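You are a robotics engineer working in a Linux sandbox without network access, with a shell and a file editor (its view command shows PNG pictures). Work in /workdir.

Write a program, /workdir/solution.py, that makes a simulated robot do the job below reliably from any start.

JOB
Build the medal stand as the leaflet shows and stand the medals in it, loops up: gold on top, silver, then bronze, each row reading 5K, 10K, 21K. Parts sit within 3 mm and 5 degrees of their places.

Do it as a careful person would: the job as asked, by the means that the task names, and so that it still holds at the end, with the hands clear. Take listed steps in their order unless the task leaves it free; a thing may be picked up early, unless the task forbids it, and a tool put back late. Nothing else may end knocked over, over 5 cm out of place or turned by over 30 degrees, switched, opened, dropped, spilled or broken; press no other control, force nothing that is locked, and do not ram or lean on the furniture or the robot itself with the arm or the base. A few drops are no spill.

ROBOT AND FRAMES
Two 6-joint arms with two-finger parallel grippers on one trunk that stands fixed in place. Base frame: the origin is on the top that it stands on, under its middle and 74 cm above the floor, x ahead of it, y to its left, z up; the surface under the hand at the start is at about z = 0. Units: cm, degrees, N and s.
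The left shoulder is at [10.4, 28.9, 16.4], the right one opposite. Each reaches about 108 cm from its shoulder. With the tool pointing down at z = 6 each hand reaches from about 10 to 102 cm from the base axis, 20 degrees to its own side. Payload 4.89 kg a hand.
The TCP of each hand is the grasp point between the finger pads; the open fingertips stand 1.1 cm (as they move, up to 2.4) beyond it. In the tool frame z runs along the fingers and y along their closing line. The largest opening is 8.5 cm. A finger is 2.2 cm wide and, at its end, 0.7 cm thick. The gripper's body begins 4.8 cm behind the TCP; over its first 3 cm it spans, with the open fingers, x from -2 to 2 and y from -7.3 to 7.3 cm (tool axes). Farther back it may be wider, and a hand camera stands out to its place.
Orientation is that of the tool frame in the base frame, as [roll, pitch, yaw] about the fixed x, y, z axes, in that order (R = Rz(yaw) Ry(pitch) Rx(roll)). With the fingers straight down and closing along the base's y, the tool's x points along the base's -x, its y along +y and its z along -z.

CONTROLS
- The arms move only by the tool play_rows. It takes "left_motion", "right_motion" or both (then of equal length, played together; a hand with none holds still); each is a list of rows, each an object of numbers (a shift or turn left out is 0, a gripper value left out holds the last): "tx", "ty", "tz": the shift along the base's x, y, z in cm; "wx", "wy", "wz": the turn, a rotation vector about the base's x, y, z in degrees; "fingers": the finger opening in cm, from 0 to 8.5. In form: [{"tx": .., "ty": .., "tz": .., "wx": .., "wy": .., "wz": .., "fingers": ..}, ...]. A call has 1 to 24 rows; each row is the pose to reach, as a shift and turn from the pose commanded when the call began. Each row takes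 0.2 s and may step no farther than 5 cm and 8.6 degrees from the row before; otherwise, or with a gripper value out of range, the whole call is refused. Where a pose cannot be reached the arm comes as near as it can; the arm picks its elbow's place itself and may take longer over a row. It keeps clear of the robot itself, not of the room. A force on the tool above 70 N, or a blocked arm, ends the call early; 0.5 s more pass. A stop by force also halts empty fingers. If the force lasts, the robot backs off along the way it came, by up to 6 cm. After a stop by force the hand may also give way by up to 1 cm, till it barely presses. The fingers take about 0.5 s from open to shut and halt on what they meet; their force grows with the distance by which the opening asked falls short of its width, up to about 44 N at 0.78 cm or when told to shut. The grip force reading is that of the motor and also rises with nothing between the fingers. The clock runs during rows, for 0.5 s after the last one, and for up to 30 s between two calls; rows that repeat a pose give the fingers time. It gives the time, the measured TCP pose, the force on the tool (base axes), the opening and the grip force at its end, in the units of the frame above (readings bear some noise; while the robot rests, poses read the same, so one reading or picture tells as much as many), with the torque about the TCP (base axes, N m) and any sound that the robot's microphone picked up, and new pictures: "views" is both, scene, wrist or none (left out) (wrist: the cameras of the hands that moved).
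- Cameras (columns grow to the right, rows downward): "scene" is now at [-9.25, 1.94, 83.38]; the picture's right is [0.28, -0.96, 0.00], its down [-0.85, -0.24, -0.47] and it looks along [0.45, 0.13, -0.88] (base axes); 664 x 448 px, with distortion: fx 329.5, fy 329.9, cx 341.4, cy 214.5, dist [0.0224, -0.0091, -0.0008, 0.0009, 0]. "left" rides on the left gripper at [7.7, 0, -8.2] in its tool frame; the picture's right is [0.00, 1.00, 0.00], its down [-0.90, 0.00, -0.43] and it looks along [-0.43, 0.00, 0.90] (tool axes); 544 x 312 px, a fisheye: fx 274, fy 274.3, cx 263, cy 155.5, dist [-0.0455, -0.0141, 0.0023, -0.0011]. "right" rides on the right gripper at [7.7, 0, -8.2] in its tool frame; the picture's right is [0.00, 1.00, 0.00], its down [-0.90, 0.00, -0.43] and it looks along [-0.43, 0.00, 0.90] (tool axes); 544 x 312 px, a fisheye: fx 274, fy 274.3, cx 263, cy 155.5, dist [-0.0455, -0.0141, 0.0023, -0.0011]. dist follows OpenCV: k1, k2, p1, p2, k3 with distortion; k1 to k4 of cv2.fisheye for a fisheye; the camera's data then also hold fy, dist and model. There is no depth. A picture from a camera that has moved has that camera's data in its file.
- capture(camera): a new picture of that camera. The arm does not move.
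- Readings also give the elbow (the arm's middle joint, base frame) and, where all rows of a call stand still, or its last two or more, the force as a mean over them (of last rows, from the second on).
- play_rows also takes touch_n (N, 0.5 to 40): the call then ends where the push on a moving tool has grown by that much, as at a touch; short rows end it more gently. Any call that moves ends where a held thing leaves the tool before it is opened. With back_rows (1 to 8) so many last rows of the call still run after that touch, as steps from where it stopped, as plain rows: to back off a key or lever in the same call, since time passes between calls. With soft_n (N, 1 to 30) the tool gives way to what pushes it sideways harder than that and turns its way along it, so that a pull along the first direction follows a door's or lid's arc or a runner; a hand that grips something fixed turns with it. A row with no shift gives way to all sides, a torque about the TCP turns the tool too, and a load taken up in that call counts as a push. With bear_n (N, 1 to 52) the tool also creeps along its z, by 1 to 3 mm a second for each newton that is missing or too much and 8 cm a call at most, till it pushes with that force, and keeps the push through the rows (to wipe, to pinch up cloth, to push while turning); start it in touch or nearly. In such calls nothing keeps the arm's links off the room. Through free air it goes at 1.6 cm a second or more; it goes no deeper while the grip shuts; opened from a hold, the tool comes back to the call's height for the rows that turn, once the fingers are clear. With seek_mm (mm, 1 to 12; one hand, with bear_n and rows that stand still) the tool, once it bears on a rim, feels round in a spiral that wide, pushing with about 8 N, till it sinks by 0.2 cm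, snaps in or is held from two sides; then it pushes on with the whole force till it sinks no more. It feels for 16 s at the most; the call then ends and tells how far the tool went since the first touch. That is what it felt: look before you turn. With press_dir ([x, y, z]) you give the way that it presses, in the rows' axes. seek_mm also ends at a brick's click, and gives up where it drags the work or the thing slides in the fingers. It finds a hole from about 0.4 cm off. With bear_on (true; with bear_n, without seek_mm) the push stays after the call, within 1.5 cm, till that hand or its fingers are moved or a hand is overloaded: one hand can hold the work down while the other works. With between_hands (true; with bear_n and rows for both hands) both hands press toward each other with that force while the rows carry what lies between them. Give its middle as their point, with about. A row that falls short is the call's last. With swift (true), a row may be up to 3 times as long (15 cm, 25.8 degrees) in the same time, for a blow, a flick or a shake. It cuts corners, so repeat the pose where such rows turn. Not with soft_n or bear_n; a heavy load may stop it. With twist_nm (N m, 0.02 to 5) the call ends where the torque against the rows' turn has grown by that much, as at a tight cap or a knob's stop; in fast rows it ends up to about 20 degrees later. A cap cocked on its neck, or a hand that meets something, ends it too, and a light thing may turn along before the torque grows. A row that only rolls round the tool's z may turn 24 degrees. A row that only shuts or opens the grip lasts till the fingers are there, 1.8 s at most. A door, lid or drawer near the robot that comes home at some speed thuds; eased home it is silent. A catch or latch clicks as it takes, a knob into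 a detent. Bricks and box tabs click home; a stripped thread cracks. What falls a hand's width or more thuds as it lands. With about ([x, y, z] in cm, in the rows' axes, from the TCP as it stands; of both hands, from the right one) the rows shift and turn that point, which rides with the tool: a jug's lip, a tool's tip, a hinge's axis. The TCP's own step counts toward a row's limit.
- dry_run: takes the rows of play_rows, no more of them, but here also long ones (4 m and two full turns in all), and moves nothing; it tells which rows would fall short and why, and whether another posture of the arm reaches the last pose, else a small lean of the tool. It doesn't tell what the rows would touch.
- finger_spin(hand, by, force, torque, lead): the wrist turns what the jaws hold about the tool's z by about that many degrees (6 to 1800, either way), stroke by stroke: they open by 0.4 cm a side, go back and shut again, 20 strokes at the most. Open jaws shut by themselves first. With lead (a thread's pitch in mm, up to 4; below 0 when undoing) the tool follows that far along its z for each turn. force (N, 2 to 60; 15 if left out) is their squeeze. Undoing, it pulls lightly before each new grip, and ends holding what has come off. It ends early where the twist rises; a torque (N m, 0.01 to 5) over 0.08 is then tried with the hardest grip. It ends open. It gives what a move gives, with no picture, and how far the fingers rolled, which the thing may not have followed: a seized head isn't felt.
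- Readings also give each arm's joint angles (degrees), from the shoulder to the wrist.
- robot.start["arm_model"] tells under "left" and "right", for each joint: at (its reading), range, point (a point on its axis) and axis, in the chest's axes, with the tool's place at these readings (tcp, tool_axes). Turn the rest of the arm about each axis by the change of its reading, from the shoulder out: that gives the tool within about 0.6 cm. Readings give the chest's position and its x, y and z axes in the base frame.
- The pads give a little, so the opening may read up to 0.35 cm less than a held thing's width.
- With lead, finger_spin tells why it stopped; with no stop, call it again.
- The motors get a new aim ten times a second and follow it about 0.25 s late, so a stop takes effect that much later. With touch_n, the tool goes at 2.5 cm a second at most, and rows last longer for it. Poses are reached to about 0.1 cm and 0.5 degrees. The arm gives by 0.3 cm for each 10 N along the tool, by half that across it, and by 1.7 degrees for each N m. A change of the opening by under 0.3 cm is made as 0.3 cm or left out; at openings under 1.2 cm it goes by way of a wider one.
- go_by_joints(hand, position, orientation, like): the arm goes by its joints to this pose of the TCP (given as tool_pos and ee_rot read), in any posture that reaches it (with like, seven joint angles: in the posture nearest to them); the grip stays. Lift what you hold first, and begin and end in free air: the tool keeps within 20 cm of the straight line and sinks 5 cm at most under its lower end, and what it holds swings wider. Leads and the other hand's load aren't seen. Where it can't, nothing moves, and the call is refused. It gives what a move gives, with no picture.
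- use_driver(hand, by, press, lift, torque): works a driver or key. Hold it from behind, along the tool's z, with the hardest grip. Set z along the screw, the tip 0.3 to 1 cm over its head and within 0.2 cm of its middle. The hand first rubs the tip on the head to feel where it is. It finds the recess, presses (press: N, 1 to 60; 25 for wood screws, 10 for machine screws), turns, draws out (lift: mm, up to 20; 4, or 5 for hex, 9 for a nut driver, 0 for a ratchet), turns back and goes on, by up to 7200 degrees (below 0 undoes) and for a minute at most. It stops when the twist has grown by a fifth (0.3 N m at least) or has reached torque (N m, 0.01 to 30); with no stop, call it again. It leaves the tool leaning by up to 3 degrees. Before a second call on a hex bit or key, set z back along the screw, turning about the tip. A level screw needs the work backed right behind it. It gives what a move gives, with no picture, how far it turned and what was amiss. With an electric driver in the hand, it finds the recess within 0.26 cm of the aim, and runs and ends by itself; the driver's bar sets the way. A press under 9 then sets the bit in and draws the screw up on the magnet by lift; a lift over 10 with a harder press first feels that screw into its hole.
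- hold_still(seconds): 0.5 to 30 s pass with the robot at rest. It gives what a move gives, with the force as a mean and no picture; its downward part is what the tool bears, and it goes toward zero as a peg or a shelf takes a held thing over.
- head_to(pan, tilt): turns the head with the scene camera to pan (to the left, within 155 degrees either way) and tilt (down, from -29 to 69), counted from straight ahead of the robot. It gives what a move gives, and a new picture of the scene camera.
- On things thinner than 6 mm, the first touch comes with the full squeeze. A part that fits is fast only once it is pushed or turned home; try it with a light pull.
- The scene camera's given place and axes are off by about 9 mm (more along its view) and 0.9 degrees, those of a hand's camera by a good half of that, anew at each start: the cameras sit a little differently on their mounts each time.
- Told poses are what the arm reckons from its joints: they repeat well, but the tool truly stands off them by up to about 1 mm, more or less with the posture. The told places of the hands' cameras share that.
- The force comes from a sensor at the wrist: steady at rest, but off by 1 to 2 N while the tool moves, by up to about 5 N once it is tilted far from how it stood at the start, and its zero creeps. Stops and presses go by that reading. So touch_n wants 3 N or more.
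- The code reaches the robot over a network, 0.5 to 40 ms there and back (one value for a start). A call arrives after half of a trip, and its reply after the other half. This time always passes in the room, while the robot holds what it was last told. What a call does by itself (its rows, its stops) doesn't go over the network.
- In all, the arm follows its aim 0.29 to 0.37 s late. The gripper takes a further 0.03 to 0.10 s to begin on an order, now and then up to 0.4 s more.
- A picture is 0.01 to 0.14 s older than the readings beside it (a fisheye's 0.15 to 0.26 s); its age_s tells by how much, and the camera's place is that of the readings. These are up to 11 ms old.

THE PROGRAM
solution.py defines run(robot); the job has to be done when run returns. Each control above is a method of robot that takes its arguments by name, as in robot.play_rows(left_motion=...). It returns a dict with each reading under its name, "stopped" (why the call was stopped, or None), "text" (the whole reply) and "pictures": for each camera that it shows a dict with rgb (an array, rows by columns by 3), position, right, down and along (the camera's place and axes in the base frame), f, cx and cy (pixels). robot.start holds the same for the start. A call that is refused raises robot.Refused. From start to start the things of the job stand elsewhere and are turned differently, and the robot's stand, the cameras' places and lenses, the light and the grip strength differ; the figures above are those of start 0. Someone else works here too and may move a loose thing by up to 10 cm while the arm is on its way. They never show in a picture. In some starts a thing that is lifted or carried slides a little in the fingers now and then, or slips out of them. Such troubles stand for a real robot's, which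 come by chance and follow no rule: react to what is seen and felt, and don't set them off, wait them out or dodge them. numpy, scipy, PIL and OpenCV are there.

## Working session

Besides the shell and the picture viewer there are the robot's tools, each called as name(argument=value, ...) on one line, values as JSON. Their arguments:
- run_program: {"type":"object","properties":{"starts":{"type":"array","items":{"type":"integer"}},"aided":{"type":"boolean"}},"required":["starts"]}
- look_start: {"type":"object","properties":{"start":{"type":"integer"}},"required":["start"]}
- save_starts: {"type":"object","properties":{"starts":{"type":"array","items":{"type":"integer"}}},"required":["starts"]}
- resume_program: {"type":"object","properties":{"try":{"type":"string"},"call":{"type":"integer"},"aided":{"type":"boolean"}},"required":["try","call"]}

Start 0 reads:
clock: 0.0
left_tool_pos: [54.78, 44.43, 28.86]
left_ee_rot: [180.0, 0.0, -180.0]
left_force: [0.0, 0.0, 0.0]
left_torque: [0.0, 0.0, 0.0]
left_width: 8.51
left_grip_force: 0.1
left_joint angles: [-18.8, -2.5, 0.0, 101.0, 98.5, 90.0, -18.8]
left_elbow: [4.49, 40.7, 58.92]
right_tool_pos: [55.39, -8.88, 34.65]
right_ee_rot: [-180.0, 0.0, -180.0]
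right_force: [0.0, 0.0, 0.0]
right_torque: [0.0, 0.0, 0.0]
right_width: 8.51
right_grip_force: 0.1
right_joint angles: [20.8, 11.9, 0.0, 76.8, 88.6, 90.0, 20.9]
right_elbow: [13.87, -38.2, 58.02]
chest position: [0.0, 0.01, 16.4]
chest axes: [[1.0, 0.0, 0.0], [0.0, 1.0, 0.0], [0.0, 0.0, 1.0]]
head pan, tilt: [16.1, 62.1]
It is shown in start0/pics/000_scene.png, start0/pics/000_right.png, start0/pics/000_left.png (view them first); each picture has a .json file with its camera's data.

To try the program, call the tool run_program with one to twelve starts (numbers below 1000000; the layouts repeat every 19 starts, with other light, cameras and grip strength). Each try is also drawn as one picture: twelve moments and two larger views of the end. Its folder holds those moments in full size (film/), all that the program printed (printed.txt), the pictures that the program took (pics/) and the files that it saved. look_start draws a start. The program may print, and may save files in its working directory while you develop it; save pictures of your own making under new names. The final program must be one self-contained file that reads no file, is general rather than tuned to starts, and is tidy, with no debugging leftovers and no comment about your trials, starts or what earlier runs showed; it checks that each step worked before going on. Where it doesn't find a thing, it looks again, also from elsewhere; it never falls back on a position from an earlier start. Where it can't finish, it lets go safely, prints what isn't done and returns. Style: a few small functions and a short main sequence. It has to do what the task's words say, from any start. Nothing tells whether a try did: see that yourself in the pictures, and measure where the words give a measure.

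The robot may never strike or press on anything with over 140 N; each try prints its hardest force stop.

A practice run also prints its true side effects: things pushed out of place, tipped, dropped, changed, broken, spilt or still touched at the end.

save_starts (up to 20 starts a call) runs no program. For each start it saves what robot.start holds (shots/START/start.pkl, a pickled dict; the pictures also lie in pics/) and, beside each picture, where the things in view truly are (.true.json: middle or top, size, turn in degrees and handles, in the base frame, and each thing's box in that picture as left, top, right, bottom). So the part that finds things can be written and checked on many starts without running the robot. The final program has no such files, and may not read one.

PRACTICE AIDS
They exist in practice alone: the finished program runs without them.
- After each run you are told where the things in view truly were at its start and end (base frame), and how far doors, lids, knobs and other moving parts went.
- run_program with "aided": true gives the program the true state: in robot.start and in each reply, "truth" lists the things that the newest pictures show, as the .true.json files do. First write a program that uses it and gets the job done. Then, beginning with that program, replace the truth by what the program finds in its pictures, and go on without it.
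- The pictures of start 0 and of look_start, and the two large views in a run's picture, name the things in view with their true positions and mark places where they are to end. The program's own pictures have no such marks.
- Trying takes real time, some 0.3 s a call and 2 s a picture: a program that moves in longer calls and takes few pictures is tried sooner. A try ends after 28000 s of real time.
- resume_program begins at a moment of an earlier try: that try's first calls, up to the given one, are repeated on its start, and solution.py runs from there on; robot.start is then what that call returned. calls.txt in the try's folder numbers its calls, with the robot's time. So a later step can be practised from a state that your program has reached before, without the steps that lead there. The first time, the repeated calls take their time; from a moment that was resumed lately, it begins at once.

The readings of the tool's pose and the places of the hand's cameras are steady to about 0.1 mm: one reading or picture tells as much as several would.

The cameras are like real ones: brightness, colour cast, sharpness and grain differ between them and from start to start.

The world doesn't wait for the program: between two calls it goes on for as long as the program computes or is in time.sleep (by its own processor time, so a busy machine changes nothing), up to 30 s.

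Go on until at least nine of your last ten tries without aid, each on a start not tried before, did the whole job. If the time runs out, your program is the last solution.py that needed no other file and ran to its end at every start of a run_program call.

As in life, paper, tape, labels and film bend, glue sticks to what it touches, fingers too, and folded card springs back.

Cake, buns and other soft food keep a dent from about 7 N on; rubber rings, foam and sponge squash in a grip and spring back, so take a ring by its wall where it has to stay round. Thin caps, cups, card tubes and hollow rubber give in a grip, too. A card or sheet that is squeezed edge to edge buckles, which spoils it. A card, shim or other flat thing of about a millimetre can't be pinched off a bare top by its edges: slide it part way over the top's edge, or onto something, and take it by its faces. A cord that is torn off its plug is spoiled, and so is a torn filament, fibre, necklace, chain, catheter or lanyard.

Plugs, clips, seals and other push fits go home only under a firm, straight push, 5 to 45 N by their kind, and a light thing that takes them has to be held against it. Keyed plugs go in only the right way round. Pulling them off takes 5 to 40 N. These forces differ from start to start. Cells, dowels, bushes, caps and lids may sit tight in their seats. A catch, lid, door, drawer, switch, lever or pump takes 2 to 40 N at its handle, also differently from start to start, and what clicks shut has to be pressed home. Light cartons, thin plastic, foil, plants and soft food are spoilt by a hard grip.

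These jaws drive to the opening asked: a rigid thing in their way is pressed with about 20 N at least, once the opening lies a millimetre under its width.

```bash
cd /workdir; ls -laR . | head -50; cat start0/pics/*.json; nproc; free -g; python3 -c "import cv2, scipy, numpy; print(cv2.__version__, scipy.__version__, numpy.__version__)"; pip list 2>/dev/null
```

```text
.:
total 16
drwxr-xr-x  4 agent agent 4096 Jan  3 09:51 .
drwxr-xr-x 22 root  root  4096 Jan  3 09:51 ..
drwxr-xr-x  2 agent agent 4096 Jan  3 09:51 pics
drwxr-xr-x  3 agent agent 4096 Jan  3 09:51 start0

./pics:
total 8
drwxr-xr-x 2 agent agent 4096 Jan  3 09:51 .
drwxr-xr-x 4 agent agent 4096 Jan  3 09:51 ..

./start0:
total 12
drwxr-xr-x 3 agent agent 4096 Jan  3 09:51 .
drwxr-xr-x 4 agent agent 4096 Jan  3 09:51 ..
drwxr-xr-x 2 agent agent 4096 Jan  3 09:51 pics

./start0/pics:
total 796
drwxr-xr-x 2 agent agent   4096 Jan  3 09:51 .
drwxr-xr-x 3 agent agent   4096 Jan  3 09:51 ..
-rw-r--r-- 1 agent agent    264 Jan  1  1970 000_left.json
-rw-r--r-- 1 agent agent 179437 Jan  1  1970 000_left.png
-rw-r--r-- 1 agent agent    269 Jan  1  1970 000_right.json
-rw-r--r-- 1 agent agent 233559 Jan  1  1970 000_right.png
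-rw-r--r-- 1 agent agent    272 Jan  1  1970 000_scene.json
-rw-r--r-- 1 agent agent 375361 Jan  1  1970 000_scene.png
{"position": [47.16, 44.5, 36.89], "right": [-0.0004, 1.0, 0.0008], "down": [0.903, 0.0, 0.4296], "along": [0.4296, 0.0009, -0.903], "f": 274.0, "cx": 263.0, "cy": 155.5, "fy": 274.3, "dist": [-0.0455, -0.0141, 0.0023, -0.0011], "model": "fisheye", "age_s": 0.225}{"position": [47.8, -8.82, 42.76], "right": [0.0002, 1.0, 0.0006], "down": [0.9035, -0.0005, 0.4285], "along": [0.4285, 0.0005, -0.9035], "f": 274.0, "cx": 263.0, "cy": 155.5, "fy": 274.3, "dist": [-0.0455, -0.0141, 0.0023, -0.0011], "model": "fisheye", "age_s": 0.184}{"position": [-9.25, 1.94, 83.38], "right": [0.277, -0.9609, 0.0], "down": [-0.8492, -0.2448, -0.4678], "along": [0.4495, 0.1296, -0.8838], "f": 329.5, "cx": 341.4, "cy": 214.5, "fy": 329.9, "dist": [0.0224, -0.0091, -0.0008, 0.0009, 0], "model": "radial", "age_s": 0.133}2
               total        used        free      shared  buff/cache   available
Mem:               3           0           3           0           0           3
Swap:              0           0           0
4.12.0 1.16.1 2.3.5
```

View /workdir/start0/pics/000_scene.png

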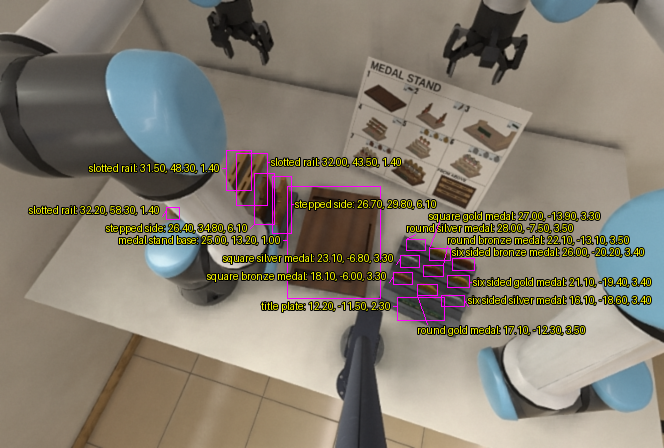

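View /workdir/start0/pics/000_right.png

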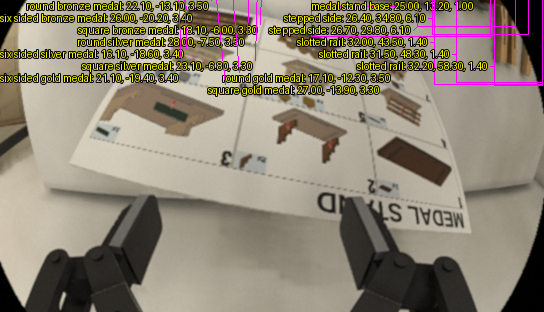

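View /workdir/start0/pics/000_left.png

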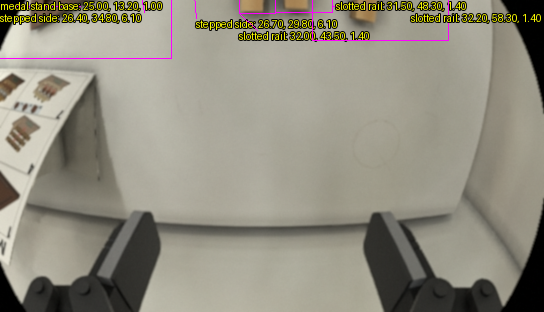

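save_starts(starts=[0,1,2,3,4,5,6,7,8,9,10,11,12,13,14,15,16,17,18])

```text
shots/0: start.pkl, pics/000_scene.true.json, pics/000_right.true.json, pics/000_left.true.json
shots/1: start.pkl, pics/000_scene.true.json, pics/000_right.true.json, pics/000_left.true.json
shots/2: start.pkl, pics/000_scene.true.json, pics/000_right.true.json, pics/000_left.true.json
shots/3: start.pkl, pics/000_scene.true.json, pics/000_right.true.json, pics/000_left.true.json
shots/4: start.pkl, pics/000_scene.true.json, pics/000_right.true.json, pics/000_left.true.json
shots/5: start.pkl, pics/000_scene.true.json, pics/000_right.true.json, pics/000_left.true.json
shots/6: start.pkl, pics/000_scene.true.json, pics/000_right.true.json, pics/000_left.true.json
shots/7: start.pkl, pics/000_scene.true.json, pics/000_right.true.json, pics/000_left.true.json
shots/8: start.pkl, pics/000_scene.true.json, pics/000_right.true.json, pics/000_left.true.json
shots/9: start.pkl, pics/000_scene.true.json, pics/000_right.true.json, pics/000_left.true.json
shots/10: start.pkl, pics/000_scene.true.json, pics/000_right.true.json, pics/000_left.true.json
shots/11: start.pkl, pics/000_scene.true.json, pics/000_right.true.json, pics/000_left.true.json
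shots/12: start.pkl, pics/000_scene.true.json, pics/000_right.true.json, pics/000_left.true.json
shots/13: start.pkl, pics/000_scene.true.json, pics/000_right.true.json, pics/000_left.true.json
shots/14: start.pkl, pics/000_scene.true.json, pics/000_right.true.json, pics/000_left.true.json
shots/15: start.pkl, pics/000_scene.true.json, pics/000_right.true.json, pics/000_left.true.json
shots/16: start.pkl, pics/000_scene.true.json, pics/000_right.true.json, pics/000_left.true.json
shots/17: start.pkl, pics/000_scene.true.json, pics/000_right.true.json, pics/000_left.true.json
shots/18: start.pkl, pics/000_scene.true.json, pics/000_right.true.json, pics/000_left.true.json
```

look_start(start=1)

```text
clock: 0.0
left_tool_pos: [51.22, 58.33, 28.42]
left_ee_rot: [-180.0, 0.0, 180.0]
left_force: [0.0, 0.0, 0.0]
left_torque: [0.0, 0.0, 0.0]
left_width: 8.52
left_grip_force: 0.0
left_joint angles: [-36.1, -3.4, 0.0, 102.5, 99.0, 90.0, -36.1]
left_elbow: [4.4, 39.91, 58.81]
right_tool_pos: [38.48, 5.19, 33.02]
right_ee_rot: [-180.0, 0.0, -180.0]
right_force: [0.0, 0.0, 0.0]
right_torque: [0.0, 0.0, 0.0]
right_width: 8.52
right_grip_force: 0.2
right_joint angles: [41.9, 8.8, 0.0, 82.9, 91.7, 90.0, 41.9]
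right_elbow: [10.39, -37.1, 58.4]
chest position: [-0.02, -0.0, 16.39]
chest axes: [[1.0, 0.0, 0.0], [0.0, 1.0, 0.0], [0.0, 0.0, 1.0]]
head pan, tilt: [31.0, 64.4]
pictures: runs/002_start1/pics/000_scene.png, runs/002_start1/pics/000_right.png, runs/002_start1/pics/000_left.png
```

```bash
cd /workdir; ls -R shots/0 runs; cat shots/0/pics/000_scene.true.json; python3 -c "
import pickle
s=pickle.load(open('shots/0/start.pkl','rb'))
for k,v in s.items():
    if k=='pictures':
        for c,p in v.items(): print(c,{a:(b if a!='rgb' else b.shape) for a,b in p.items()})
    else: print(k,repr(v))
"
```

```text
runs:
002_start1

runs/002_start1:
pics

runs/002_start1/pics:
000_left.json
000_left.png
000_right.json
000_right.png
000_scene.json
000_scene.png

shots/0:
pics
start.pkl

shots/0/pics:
000_left.json
000_left.png
000_left.true.json
000_right.json
000_right.png
000_right.true.json
000_scene.json
000_scene.png
000_scene.true.json
{"time_s": 0.0, "things": [{"name": "medal stand base", "centre": [25.0, 13.2, 1.0], "size": [29.0, 20.0, 2.0], "yaw": 6.0, "tilt": 0, "foot_top_z": [0.0, 2.0], "box": [287, 186, 380, 298]}, {"name": "stepped side", "centre": [26.4, 34.8, 6.1], "size": [1.2, 15.0, 10.1], "yaw": -86.0, "tilt": 0, "foot_top_z": [1.0, 11.1], "box": [254, 173, 274, 224]}, {"name": "stepped side", "centre": [26.7, 29.8, 6.1], "size": [1.2, 15.0, 10.1], "yaw": -86.0, "tilt": 0, "foot_top_z": [1.0, 11.1], "box": [272, 176, 291, 233]}, {"name": "slotted rail", "centre": [32.0, 43.5, 1.4], "size": [26.0, 2.6, 2.8], "yaw": -2.0, "tilt": 0, "foot_top_z": [0.0, 2.8], "box": [236, 153, 267, 205]}, {"name": "slotted rail", "centre": [31.5, 48.3, 1.4], "size": [26.0, 2.6, 2.8], "yaw": 0.0, "tilt": 0, "foot_top_z": [0.0, 2.8], "box": [226, 150, 251, 190]}, {"name": "slotted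 rail", "centre": [32.2, 58.3, 1.4], "size": [26.0, 2.6, 2.8], "yaw": -6.0, "tilt": 0, "foot_top_z": [0.0, 2.8], "box": [166, 207, 179, 219]}, {"name": "title plate", "centre": [12.2, -11.5, 2.3], "size": [11.0, 0.4, 3.4], "yaw": -99.0, "tilt": 0, "foot_top_z": [0.6, 4.0], "box": [397, 297, 444, 320]}, {"name": "round bronze medal", "centre": [22.1, -13.1, 3.5], "size": [5.0, 0.4, 5.7], "yaw": -99.0, "tilt": 0, "foot_top_z": [0.6, 6.3], "box": [423, 265, 443, 276]}, {"name": "six sided bronze medal", "centre": [26.0, -20.2, 3.4], "size": [5.6, 0.4, 5.6], "yaw": -99.0, "tilt": 0, "foot_top_z": [0.6, 6.2], "box": [452, 258, 474, 270]}, {"name": "square bronze medal", "centre": [18.1, -6.0, 3.3], "size": [4.6, 0.4, 5.3], "yaw": -99.0, "tilt": 0, "foot_top_z": [0.6, 5.9], "box": [393, 272, 412, 284]}, {"name": "round silver medal", "centre": [28.0, -7.5, 3.5], "size": [5.0, 0.4, 5.7], "yaw": -99.0, "tilt": 0, "foot_top_z": [0.6, 6.3], "box": [406, 239, 425, 250]}, {"name": "six sided silver medal", "centre": [16.1, -18.6, 3.4], "size": [5.6, 0.4, 5.6], "yaw": -99.0, "tilt": 0, "foot_top_z": [0.6, 6.2], "box": [441, 295, 464, 306]}, {"name": "square silver medal", "centre": [23.1, -6.8, 3.3], "size": [4.6, 0.4, 5.3], "yaw": -99.0, "tilt": 0, "foot_top_z": [0.6, 5.9], "box": [400, 255, 419, 267]}, {"name": "round gold medal", "centre": [17.1, -12.3, 3.5], "size": [5.0, 0.4, 5.7], "yaw": -99.0, "tilt": 0, "foot_top_z": [0.6, 6.3], "box": [417, 284, 437, 295]}, {"name": "six sided gold medal", "centre": [21.1, -19.4, 3.4], "size": [5.6, 0.4, 5.6], "yaw": -99.0, "tilt": 0, "foot_top_z": [0.6, 6.2], "box": [447, 275, 469, 287]}, {"name": "square gold medal", "centre": [27.0, -13.9, 3.3], "size": [4.6, 0.4, 5.3], "yaw": -99.0, "tilt": 0, "foot_top_z": [0.6, 5.9], "box": [429, 248,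 450, 260]}]}stopped None
text 'clock: 0.0\nleft_tool_pos: [54.78, 44.43, 28.86]\nleft_ee_rot: [180.0, 0.0, -180.0]\nleft_force: [0.0, 0.0, 0.0]\nleft_torque: [0.0, 0.0, 0.0]\nleft_width: 8.51\nleft_grip_force: 0.1\nleft_joint angles: [-18.8, -2.5, 0.0, 101.0, 98.5, 90.0, -18.8]\nleft_elbow: [4.49, 40.7, 58.92]\nright_tool_pos: [55.39, -8.88, 34.65]\nright_ee_rot: [-180.0, 0.0, -180.0]\nright_force: [0.0, 0.0, 0.0]\nright_torque: [0.0, 0.0, 0.0]\nright_width: 8.51\nright_grip_force: 0.1\nright_joint angles: [20.8, 11.9, 0.0, 76.8, 88.6, 90.0, 20.9]\nright_elbow: [13.87, -38.2, 58.02]\nchest position: [0.0, 0.01, 16.4]\nchest axes: [[1.0, 0.0, 0.0], [0.0, 1.0, 0.0], [0.0, 0.0, 1.0]]\nhead pan, tilt: [16.1, 62.1]'
clock 0.0
left_tool_pos [54.78, 44.43, 28.86]
left_ee_rot [180.0, 0.0, -180.0]
left_force [0.0, 0.0, 0.0]
left_torque [0.0, 0.0, 0.0]
left_width 8.51
left_grip_force 0.1
left_joint angles [-18.8, -2.5, 0.0, 101.0, 98.5, 90.0, -18.8]
left_elbow [4.49, 40.7, 58.92]
right_tool_pos [55.39, -8.88, 34.65]
right_ee_rot [-180.0, 0.0, -180.0]
right_force [0.0, 0.0, 0.0]
right_torque [0.0, 0.0, 0.0]
right_width 8.51
right_grip_force 0.1
right_joint angles [20.8, 11.9, 0.0, 76.8, 88.6, 90.0, 20.9]
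right_elbow [13.87, -38.2, 58.02]
chest position [0.0, 0.01, 16.4]
chest axes [[1.0, 0.0, 0.0], [0.0, 1.0, 0.0], [0.0, 0.0, 1.0]]
head pan, tilt [16.1, 62.1]
scene {'position': array([-9.25,  1.94, 83.38]), 'right': array([ 0.277 , -0.9609,  0.    ]), 'down': array([-0.8492, -0.2448, -0.4678]), 'along': array([ 0.4495,  0.1296, -0.8838]), 'f': 329.5, 'cx': 341.4, 'cy': 214.5, 'fy': 329.9, 'dist': array([ 0.0224, -0.0091, -0.0008,  0.0009,  0.    ]), 'model': 'radial', 'age_s': 0.133, 'rgb': (448, 664, 3)}
right {'position': array([47.8 , -8.82, 42.76]), 'right': array([2.e-04, 1.e+00, 6.e-04]), 'down': array([ 9.035e-01, -5.000e-04,  4.285e-01]), 'along': array([ 4.285e-01,  5.000e-04, -9.035e-01]), 'f': 274.0, 'cx': 263.0, 'cy': 155.5, 'fy': 274.3, 'dist': array([-0.0455, -0.0141,  0.0023, -0.0011]), 'model': 'fisheye', 'age_s': 0.184, 'rgb': (312, 544, 3)}
left {'position': array([47.16, 44.5 , 36.89]), 'right': array([-4.e-04,  1.e+00,  8.e-04]), 'down': array([0.903 , 0.    , 0.4296]), 'along': array([ 4.296e-01,  9.000e-04, -9.030e-01]), 'f': 274.0, 'cx': 263.0, 'cy': 155.5, 'fy': 274.3, 'dist': array([-0.0455, -0.0141,  0.0023, -0.0011]), 'model': 'fisheye', 'age_s': 0.225, 'rgb': (312, 544, 3)}
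arm_model {'left': {'at': [-18.79, -2.47, 0.0, 100.99, 98.53, 89.98, -18.79], 'range': [[-170.0, 170.0], [-95.0, 112.0], [0.0, 0.0], [2.0, 164.0], [-66.0, 273.0], [-170.0, 170.0], [-175.0, 175.0]], 'point': [[6.0, 42.0, 0.0], [10.45, 28.94, 0.0], [10.45, 28.94, 0.0], [4.49, 40.75, 42.46], [41.19, 53.24, 36.66], [45.29, 41.21, 36.66], [54.75, 44.43, 26.66]], 'axis': [[0.0, 0.0, -1.0], [-0.3222, 0.9467, 0.0], [0.0, 0.0, 0.0], [-0.3222, 0.9467, 0.0], [0.3222, -0.9467, 0.0], [0.9467, 0.3222, 0.0002], [-0.0002, 0.0002, 1.0]], 'slides': [False, False, False, False, False, False, False], 'tcp': [54.76, 44.43, 12.45], 'tool_axes': [[-1.0, -0.0001, -0.0002], [-0.0001, 1.0, -0.0002], [0.0002, -0.0002, -1.0]]}, 'right': {'at': [20.84, 11.91, 0.0, 76.78, 88.64, 90.01, 20.87], 'range': [[-170.0, 170.0], [-95.0, 112.0], [0.0, 0.0], [2.0, 164.0], [-66.0, 273.0], [-170.0, 170.0], [-175.0, 175.0]], 'point': [[6.0, -42.0, 0.0], [1.09, -29.1, 0.0], [1.09, -29.1, 0.0], [13.95, -38.23, 41.59], [50.57, -24.28, 42.49], [46.05, -12.41, 42.49], [55.39, -8.86, 32.48]], 'axis': [[0.0, 0.0, 1.0], [-0.3558, 0.9346, 0.0], [0.0, 0.0, 0.0], [-0.3558, 0.9346, 0.0], [0.3558, -0.9346, 0.0], [-0.9346, -0.3558, 0.0009], [-0.0008, -0.0005, -1.0]], 'slides': [False, False, False, False, False, False, False], 'tcp': [55.38, -8.87, 18.27], 'tool_axes': [[-1.0, 0.0005, 0.0008], [0.0005, 1.0, -0.0005], [-0.0008, -0.0005, -1.0]]}}
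```

View /workdir/runs/002_start1/pics/000_scene.png

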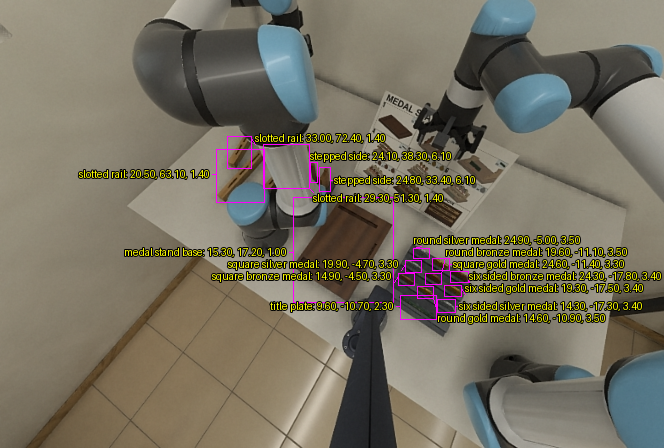

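```bash
cd /workdir; python3 -c "
import json,pickle
for s in range(19):
    T={}
    for c in ['scene','left','right']:
        for t in json.load(open(f'shots/{s}/pics/000_{c}.true.json'))['things']:
            T[(t['name'],tuple(t['centre']))]=t
    st=pickle.load(open(f'shots/{s}/start.pkl','rb'))
    print('---',s,st['left_tool_pos'],st['right_tool_pos'],st['head pan, tilt'],st['chest position'], st['pictures']['scene']['position'])
    for t in T.values():
        if 'medal' in t['name'] and 'stand' not in t['name'] and t['name']!='round gold medal': continue
        print('   ',t['name'],t['centre'],t['size'],t['yaw'],t['tilt'])
"
python3 -c "
import cv2
im=cv2.imread('shots/0/pics/000_scene.png')
cv2.imwrite('pics/a.png',cv2.resize(im[40:330,200:560],None,fx=4,fy=4,interpolation=cv2.INTER_CUBIC))
"
```

```text
--- 0 [54.78, 44.43, 28.86] [55.39, -8.88, 34.65] [16.1, 62.1] [0.0, 0.01, 16.4] [-9.25  1.94 83.38]
    medal stand base [25.0, 13.2, 1.0] [29.0, 20.0, 2.0] 6.0 0
    stepped side [26.4, 34.8, 6.1] [1.2, 15.0, 10.1] -86.0 0
    stepped side [26.7, 29.8, 6.1] [1.2, 15.0, 10.1] -86.0 0
    slotted rail [32.0, 43.5, 1.4] [26.0, 2.6, 2.8] -2.0 0
    slotted rail [31.5, 48.3, 1.4] [26.0, 2.6, 2.8] 0.0 0
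    slotted rail [32.2, 58.3, 1.4] [26.0, 2.6, 2.8] -6.0 0
    title plate [12.2, -11.5, 2.3] [11.0, 0.4, 3.4] -99.0 0
    round gold medal [17.1, -12.3, 3.5] [5.0, 0.4, 5.7] -99.0 0
--- 1 [51.22, 58.33, 28.42] [38.48, 5.19, 33.02] [31.0, 64.4] [-0.02, -0.0, 16.39] [-10.26   3.45  83.12]
    medal stand base [15.3, 17.2, 1.0] [29.0, 20.0, 2.0] 0.0 0
    stepped side [24.1, 38.3, 6.1] [1.2, 15.0, 10.1] -83.0 0
    stepped side [24.8, 33.4, 6.1] [1.2, 15.0, 10.1] -83.0 0
    slotted rail [33.0, 72.4, 1.4] [26.0, 2.6, 2.8] -167.0 0
    slotted rail [29.3, 51.3, 1.4] [26.0, 2.6, 2.8] 178.0 0
    slotted rail [20.5, 63.1, 1.4] [26.0, 2.6, 2.8] 0.0 0
    title plate [9.6, -10.7, 2.3] [11.0, 0.4, 3.4] -93.0 0
    round gold medal [14.6, -10.9, 3.5] [5.0, 0.4, 5.7] -93.0 0
--- 2 [52.45, 19.95, 33.66] [51.35, -22.55, 30.53] [23.2, 61.4] [-0.01, 0.01, 16.41] [-9.46  2.81 83.47]
    medal stand base [25.8, 10.5, 1.0] [29.0, 20.0, 2.0] -85.0 0
    stepped side [31.0, 35.8, 6.1] [1.2, 15.0, 10.1] -91.0 0
    stepped side [30.9, 30.8, 6.1] [1.2, 15.0, 10.1] -91.0 0
    slotted rail [33.7, 41.4, 1.4] [26.0, 2.6, 2.8] 0.0 0
    slotted rail [44.0, 47.8, 1.4] [26.0, 2.6, 2.8] 8.0 0
    slotted rail [28.5, 60.3, 1.4] [26.0, 2.6, 2.8] -168.0 0
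    title plate [28.0, -19.5, 2.3] [11.0, 0.4, 3.4] -93.0 0
    round gold medal [33.0, -19.7, 3.5] [5.0, 0.4, 5.7] -93.0 0
--- 3 [47.32, -3.6, 25.98] [17.46, -81.59, 29.63] [0.7, 61.1] [-0.02, -0.01, 16.39] [-8.84  0.09 83.51]
    medal stand base [30.6, -7.0, 1.0] [29.0, 20.0, 2.0] -179.0 0
    stepped side [28.1, 17.0, 6.1] [1.2, 15.0, 10.1] -88.0 0
    stepped side [28.3, 12.0, 6.1] [1.2, 15.0, 10.1] -88.0 0
    slotted rail [44.4, 44.3, 1.4] [26.0, 2.6, 2.8] -153.0 0
    slotted rail [50.1, 33.8, 1.4] [26.0, 2.6, 2.8] 2.0 0
    slotted rail [44.6, 26.5, 1.4] [26.0, 2.6, 2.8] 4.0 0
    title plate [21.8, -43.4, 2.3] [11.0, 0.4, 3.4] -81.0 0
    round gold medal [26.8, -42.7, 3.5] [5.0, 0.4, 5.7] -81.0 0
--- 4 [55.54, 8.43, 30.88] [62.33, -43.71, 28.52] [7.3, 63.4] [-0.01, 0.0, 16.42] [-9.21  0.87 83.24]
    medal stand base [32.4, 2.4, 1.0] [29.0, 20.0, 2.0] 174.0 0
    stepped side [28.7, 25.4, 6.1] [1.2, 15.0, 10.1] -84.0 0
    stepped side [29.2, 20.4, 6.1] [1.2, 15.0, 10.1] -84.0 0
    slotted rail [32.0, 33.2, 1.4] [26.0, 2.6, 2.8] -4.0 0
    slotted rail [36.7, 38.5, 1.4] [26.0, 2.6, 2.8] -1.0 0
    slotted rail [27.7, 53.3, 1.4] [26.0, 2.6, 2.8] -9.0 0
    title plate [24.3, -25.2, 2.3] [11.0, 0.4, 3.4] -109.0 0
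    round gold medal [29.0, -26.8, 3.5] [5.0, 0.4, 5.7] -109.0 0
--- 5 [65.01, 47.02, 32.39] [55.86, -5.05, 27.79] [18.8, 62.1] [-0.01, -0.01, 16.41] [-9.35  2.26 83.39]
    medal stand base [18.8, 17.1, 1.0] [29.0, 20.0, 2.0] -4.0 0
    stepped side [29.5, 44.5, 6.1] [1.2, 15.0, 10.1] -87.0 0
    stepped side [29.8, 39.5, 6.1] [1.2, 15.0, 10.1] -87.0 0
    slotted rail [35.0, 51.4, 1.4] [26.0, 2.6, 2.8] 0.0 0
    slotted rail [44.9, 56.7, 1.4] [26.0, 2.6, 2.8] 3.0 0
    slotted rail [51.3, 66.4, 1.4] [26.0, 2.6, 2.8] 177.0 0
    title plate [26.4, -8.5, 2.3] [11.0, 0.4, 3.4] -112.0 0
    round gold medal [31.1, -10.3, 3.5] [5.0, 0.4, 5.7] -112.0 0
--- 6 [61.18, 5.03, 29.52] [50.16, -49.16, 32.7] [10.6, 65.8] [-0.0, -0.0, 16.39] [-9.62  1.19 82.95]
    medal stand base [22.4, -3.2, 1.0] [29.0, 20.0, 2.0] 10.0 0
    stepped side [28.4, 20.0, 6.1] [1.2, 15.0, 10.1] -90.0 0
    stepped side [28.4, 15.0, 6.1] [1.2, 15.0, 10.1] -90.0 0
    slotted rail [29.9, 27.2, 1.4] [26.0, 2.6, 2.8] 4.0 0
    slotted rail [32.1, 32.9, 1.4] [26.0, 2.6, 2.8] -3.0 0
    slotted rail [33.5, 44.2, 1.4] [26.0, 2.6, 2.8] -30.0 0
    title plate [26.9, -29.0, 2.3] [11.0, 0.4, 3.4] -88.0 0
    round gold medal [31.9, -28.8, 3.5] [5.0, 0.4, 5.7] -88.0 0
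--- 7 [56.48, 41.36, 29.79] [52.92, -18.61, 34.51] [16.1, 62.5] [0.01, -0.01, 16.39] [-9.31  1.93 83.33]
    medal stand base [25.3, 8.7, 1.0] [29.0, 20.0, 2.0] -172.0 0
    stepped side [36.2, 33.2, 6.1] [1.2, 15.0, 10.1] -67.0 0
    stepped side [38.1, 28.6, 6.1] [1.2, 15.0, 10.1] -67.0 0
    slotted rail [33.0, 65.7, 1.4] [26.0, 2.6, 2.8] 2.0 0
    slotted rail [40.4, 46.1, 1.4] [26.0, 2.6, 2.8] -14.0 0
    slotted rail [41.6, 55.4, 1.4] [26.0, 2.6, 2.8] 2.0 0
    title plate [14.1, -17.8, 2.3] [11.0, 0.4, 3.4] -94.0 0
    round gold medal [19.1, -18.1, 3.5] [5.0, 0.4, 5.7] -94.0 0
--- 8 [47.41, 2.97, 28.94] [62.11, -48.32, 28.33] [3.0, 63.1] [-0.01, -0.0, 16.41] [-9.14  0.36 83.26]
    medal stand base [32.2, 3.1, 1.0] [29.0, 20.0, 2.0] -174.0 0
    stepped side [35.0, 26.4, 6.1] [1.2, 15.0, 10.1] -95.0 0
    stepped side [34.5, 21.4, 6.1] [1.2, 15.0, 10.1] -95.0 0
    slotted rail [39.9, 32.7, 1.4] [26.0, 2.6, 2.8] -1.0 0
    slotted rail [34.5, 43.0, 1.4] [26.0, 2.6, 2.8] 6.0 0
    slotted rail [39.7, 55.5, 1.4] [26.0, 2.6, 2.8] -177.0 0
    title plate [24.2, -28.9, 2.3] [11.0, 0.4, 3.4] -117.0 0
    round gold medal [28.7, -31.1, 3.5] [5.0, 0.4, 5.7] -117.0 0
--- 9 [62.13, 4.21, 27.42] [39.56, -48.62, 31.49] [10.0, 64.9] [0.01, -0.02, 16.41] [-9.48  1.14 83.05]
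    medal stand base [22.9, -6.2, 1.0] [29.0, 20.0, 2.0] -6.0 0
    stepped side [22.5, 21.4, 6.1] [1.2, 15.0, 10.1] -52.0 0
    stepped side [25.6, 17.4, 6.1] [1.2, 15.0, 10.1] -52.0 0
    slotted rail [39.9, 32.4, 1.4] [26.0, 2.6, 2.8] 3.0 0
    slotted rail [35.3, 38.8, 1.4] [26.0, 2.6, 2.8] -2.0 0
    slotted rail [32.3, 48.5, 1.4] [26.0, 2.6, 2.8] -167.0 0
    title plate [19.9, -30.0, 2.3] [11.0, 0.4, 3.4] -94.0 0
    round gold medal [24.9, -30.3, 3.5] [5.0, 0.4, 5.7] -94.0 0
--- 10 [65.63, 30.07, 25.8] [63.11, -20.18, 28.45] [28.4, 55.0] [-0.01, 0.0, 16.41] [-9.02  3.78 84.31]
    medal stand base [28.9, 10.3, 1.0] [29.0, 20.0, 2.0] 17.0 0
    stepped side [37.9, 36.8, 6.1] [1.2, 15.0, 10.1] -92.0 0
    stepped side [37.7, 31.8, 6.1] [1.2, 15.0, 10.1] -92.0 0
    slotted rail [39.7, 42.9, 1.4] [26.0, 2.6, 2.8] 1.0 0
    slotted rail [36.4, 49.0, 1.4] [26.0, 2.6, 2.8] 3.0 0
    slotted rail [28.6, 57.7, 1.4] [26.0, 2.6, 2.8] 0.0 0
    title plate [21.8, -22.1, 2.3] [11.0, 0.4, 3.4] -68.0 0
    round gold medal [26.4, -20.2, 3.5] [5.0, 0.4, 5.7] -68.0 0
--- 11 [55.09, 23.56, 25.78] [49.62, -26.19, 34.55] [26.9, 56.4] [-0.01, 0.0, 16.42] [-9.07  3.52 84.12]
    medal stand base [35.8, 8.0, 1.0] [29.0, 20.0, 2.0] -92.0 0
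    stepped side [44.4, 33.7, 6.1] [1.2, 15.0, 10.1] -97.0 0
    stepped side [43.8, 28.7, 6.1] [1.2, 15.0, 10.1] -97.0 0
    slotted rail [44.2, 42.1, 1.4] [26.0, 2.6, 2.8] 171.0 0
    slotted rail [44.0, 51.7, 1.4] [26.0, 2.6, 2.8] -12.0 0
    slotted rail [30.9, 63.7, 1.4] [26.0, 2.6, 2.8] -169.0 0
    title plate [15.7, -19.0, 2.3] [11.0, 0.4, 3.4] -90.0 0
    round gold medal [20.7, -19.0, 3.5] [5.0, 0.4, 5.7] -90.0 0
--- 12 [52.73, 19.18, 32.25] [52.53, -19.57, 32.44] [16.7, 62.8] [-0.0, -0.0, 16.41] [-9.38  1.99 83.3 ]
    medal stand base [32.7, 10.3, 1.0] [29.0, 20.0, 2.0] -92.0 0
    stepped side [31.5, 35.1, 6.1] [1.2, 15.0, 10.1] -96.0 0
    stepped side [31.0, 30.2, 6.1] [1.2, 15.0, 10.1] -96.0 0
    slotted rail [33.3, 43.0, 1.4] [26.0, 2.6, 2.8] -5.0 0
    slotted rail [28.4, 49.6, 1.4] [26.0, 2.6, 2.8] 0.0 0
    slotted rail [20.3, 57.6, 1.4] [26.0, 2.6, 2.8] 175.0 0
    title plate [18.5, -22.1, 2.3] [11.0, 0.4, 3.4] -79.0 0
    round gold medal [23.5, -21.2, 3.5] [5.0, 0.4, 5.7] -79.0 0
--- 13 [57.43, 18.96, 34.74] [58.01, -20.14, 26.72] [14.9, 52.5] [0.0, 0.01, 16.4] [-8.04  2.12 84.67]
    medal stand base [34.5, 12.0, 1.0] [29.0, 20.0, 2.0] 6.0 0
    stepped side [34.2, 34.1, 6.1] [1.2, 15.0, 10.1] -88.0 0
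    stepped side [34.4, 29.1, 6.1] [1.2, 15.0, 10.1] -88.0 0
    slotted rail [47.0, 40.9, 1.4] [26.0, 2.6, 2.8] -3.0 0
    slotted rail [37.1, 46.3, 1.4] [26.0, 2.6, 2.8] 3.0 0
    slotted rail [27.6, 60.6, 1.4] [26.0, 2.6, 2.8] -173.0 0
    title plate [30.9, -22.1, 2.3] [11.0, 0.4, 3.4] -60.0 0
    round gold medal [35.3, -19.6, 3.5] [5.0, 0.4, 5.7] -60.0 0
--- 14 [59.59, 24.83, 35.13] [54.77, -12.08, 29.56] [24.7, 58.0] [-0.01, -0.01, 16.41] [-9.12  3.17 83.91]
    medal stand base [29.2, 13.9, 1.0] [29.0, 20.0, 2.0] -1.0 0
    stepped side [28.6, 36.8, 6.1] [1.2, 15.0, 10.1] -89.0 0
    stepped side [28.7, 31.8, 6.1] [1.2, 15.0, 10.1] -89.0 0
    slotted rail [36.0, 43.4, 1.4] [26.0, 2.6, 2.8] 1.0 0
    slotted rail [33.6, 48.7, 1.4] [26.0, 2.6, 2.8] -2.0 0
    slotted rail [34.2, 66.7, 1.4] [26.0, 2.6, 2.8] -171.0 0
    title plate [12.5, -14.5, 2.3] [11.0, 0.4, 3.4] -108.0 0
    round gold medal [17.3, -16.0, 3.5] [5.0, 0.4, 5.7] -108.0 0
--- 15 [55.27, -9.57, 24.5] [14.62, -79.04, 34.21] [3.2, 63.5] [-0.0, -0.01, 16.41] [-9.19  0.37 83.22]
    medal stand base [28.9, -5.9, 1.0] [29.0, 20.0, 2.0] -83.0 0
    stepped side [29.0, 20.2, 6.1] [1.2, 15.0, 10.1] -90.0 0
    stepped side [28.9, 15.2, 6.1] [1.2, 15.0, 10.1] -90.0 0
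    slotted rail [16.7, 27.1, 1.4] [26.0, 2.6, 2.8] 1.0 0
    slotted rail [38.2, 34.9, 1.4] [26.0, 2.6, 2.8] -2.0 0
    title plate [18.1, -35.6, 2.3] [11.0, 0.4, 3.4] -92.0 0
    round gold medal [23.1, -35.8, 3.5] [5.0, 0.4, 5.7] -92.0 0
    leaflet [58.3, -14.5, 13.3] [42.0, 19.3, 26.5] -86.0 0
--- 16 [38.78, -1.8, 34.52] [43.41, -52.83, 30.13] [8.2, 62.0] [-0.01, 0.0, 16.4] [-9.04  1.   83.4 ]
    medal stand base [34.2, -1.3, 1.0] [29.0, 20.0, 2.0] 171.0 0
    stepped side [39.0, 22.2, 6.1] [1.2, 15.0, 10.1] -85.0 0
    stepped side [39.5, 17.2, 6.1] [1.2, 15.0, 10.1] -85.0 0
    slotted rail [31.1, 29.1, 1.4] [26.0, 2.6, 2.8] 1.0 0
    slotted rail [36.5, 33.3, 1.4] [26.0, 2.6, 2.8] 0.0 0
    slotted rail [41.7, 49.3, 1.4] [26.0, 2.6, 2.8] 133.0 0
    title plate [23.9, -28.9, 2.3] [11.0, 0.4, 3.4] -118.0 0
    round gold medal [28.3, -31.3, 3.5] [5.0, 0.4, 5.7] -118.0 0
--- 17 [38.53, -5.67, 31.28] [14.89, -79.23, 24.72] [-5.2, 60.8] [-0.01, -0.0, 16.4] [-8.83 -0.66 83.55]
    medal stand base [33.8, -8.8, 1.0] [29.0, 20.0, 2.0] 91.0 0
    stepped side [33.5, 15.0, 6.1] [1.2, 15.0, 10.1] -90.0 0
    stepped side [33.5, 10.0, 6.1] [1.2, 15.0, 10.1] -90.0 0
    slotted rail [56.3, 17.0, 1.4] [26.0, 2.6, 2.8] -159.0 0
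    slotted rail [45.9, 28.2, 1.4] [26.0, 2.6, 2.8] -1.0 0
    slotted rail [29.1, 40.1, 1.4] [26.0, 2.6, 2.8] 17.0 0
    title plate [23.7, -43.9, 2.3] [11.0, 0.4, 3.4] -74.0 0
    round gold medal [28.5, -42.5, 3.5] [5.0, 0.4, 5.7] -74.0 0
--- 18 [58.89, 7.56, 27.55] [36.44, -72.41, 29.52] [10.3, 58.1] [-0.0, 0.01, 16.4] [-8.57  1.35 83.9 ]
    medal stand base [34.9, -2.7, 1.0] [29.0, 20.0, 2.0] 100.0 0
    stepped side [23.9, 27.3, 6.1] [1.2, 15.0, 10.1] -112.0 0
    stepped side [22.0, 22.6, 6.1] [1.2, 15.0, 10.1] -112.0 0
    slotted rail [30.9, 56.1, 1.4] [26.0, 2.6, 2.8] -4.0 0
    slotted rail [51.2, 35.4, 1.4] [26.0, 2.6, 2.8] -20.0 0
    slotted rail [37.7, 47.3, 1.4] [26.0, 2.6, 2.8] 1.0 0
    title plate [17.6, -31.4, 2.3] [11.0, 0.4, 3.4] -96.0 0
    round gold medal [22.6, -31.9, 3.5] [5.0, 0.4, 5.7] -96.0 0
```

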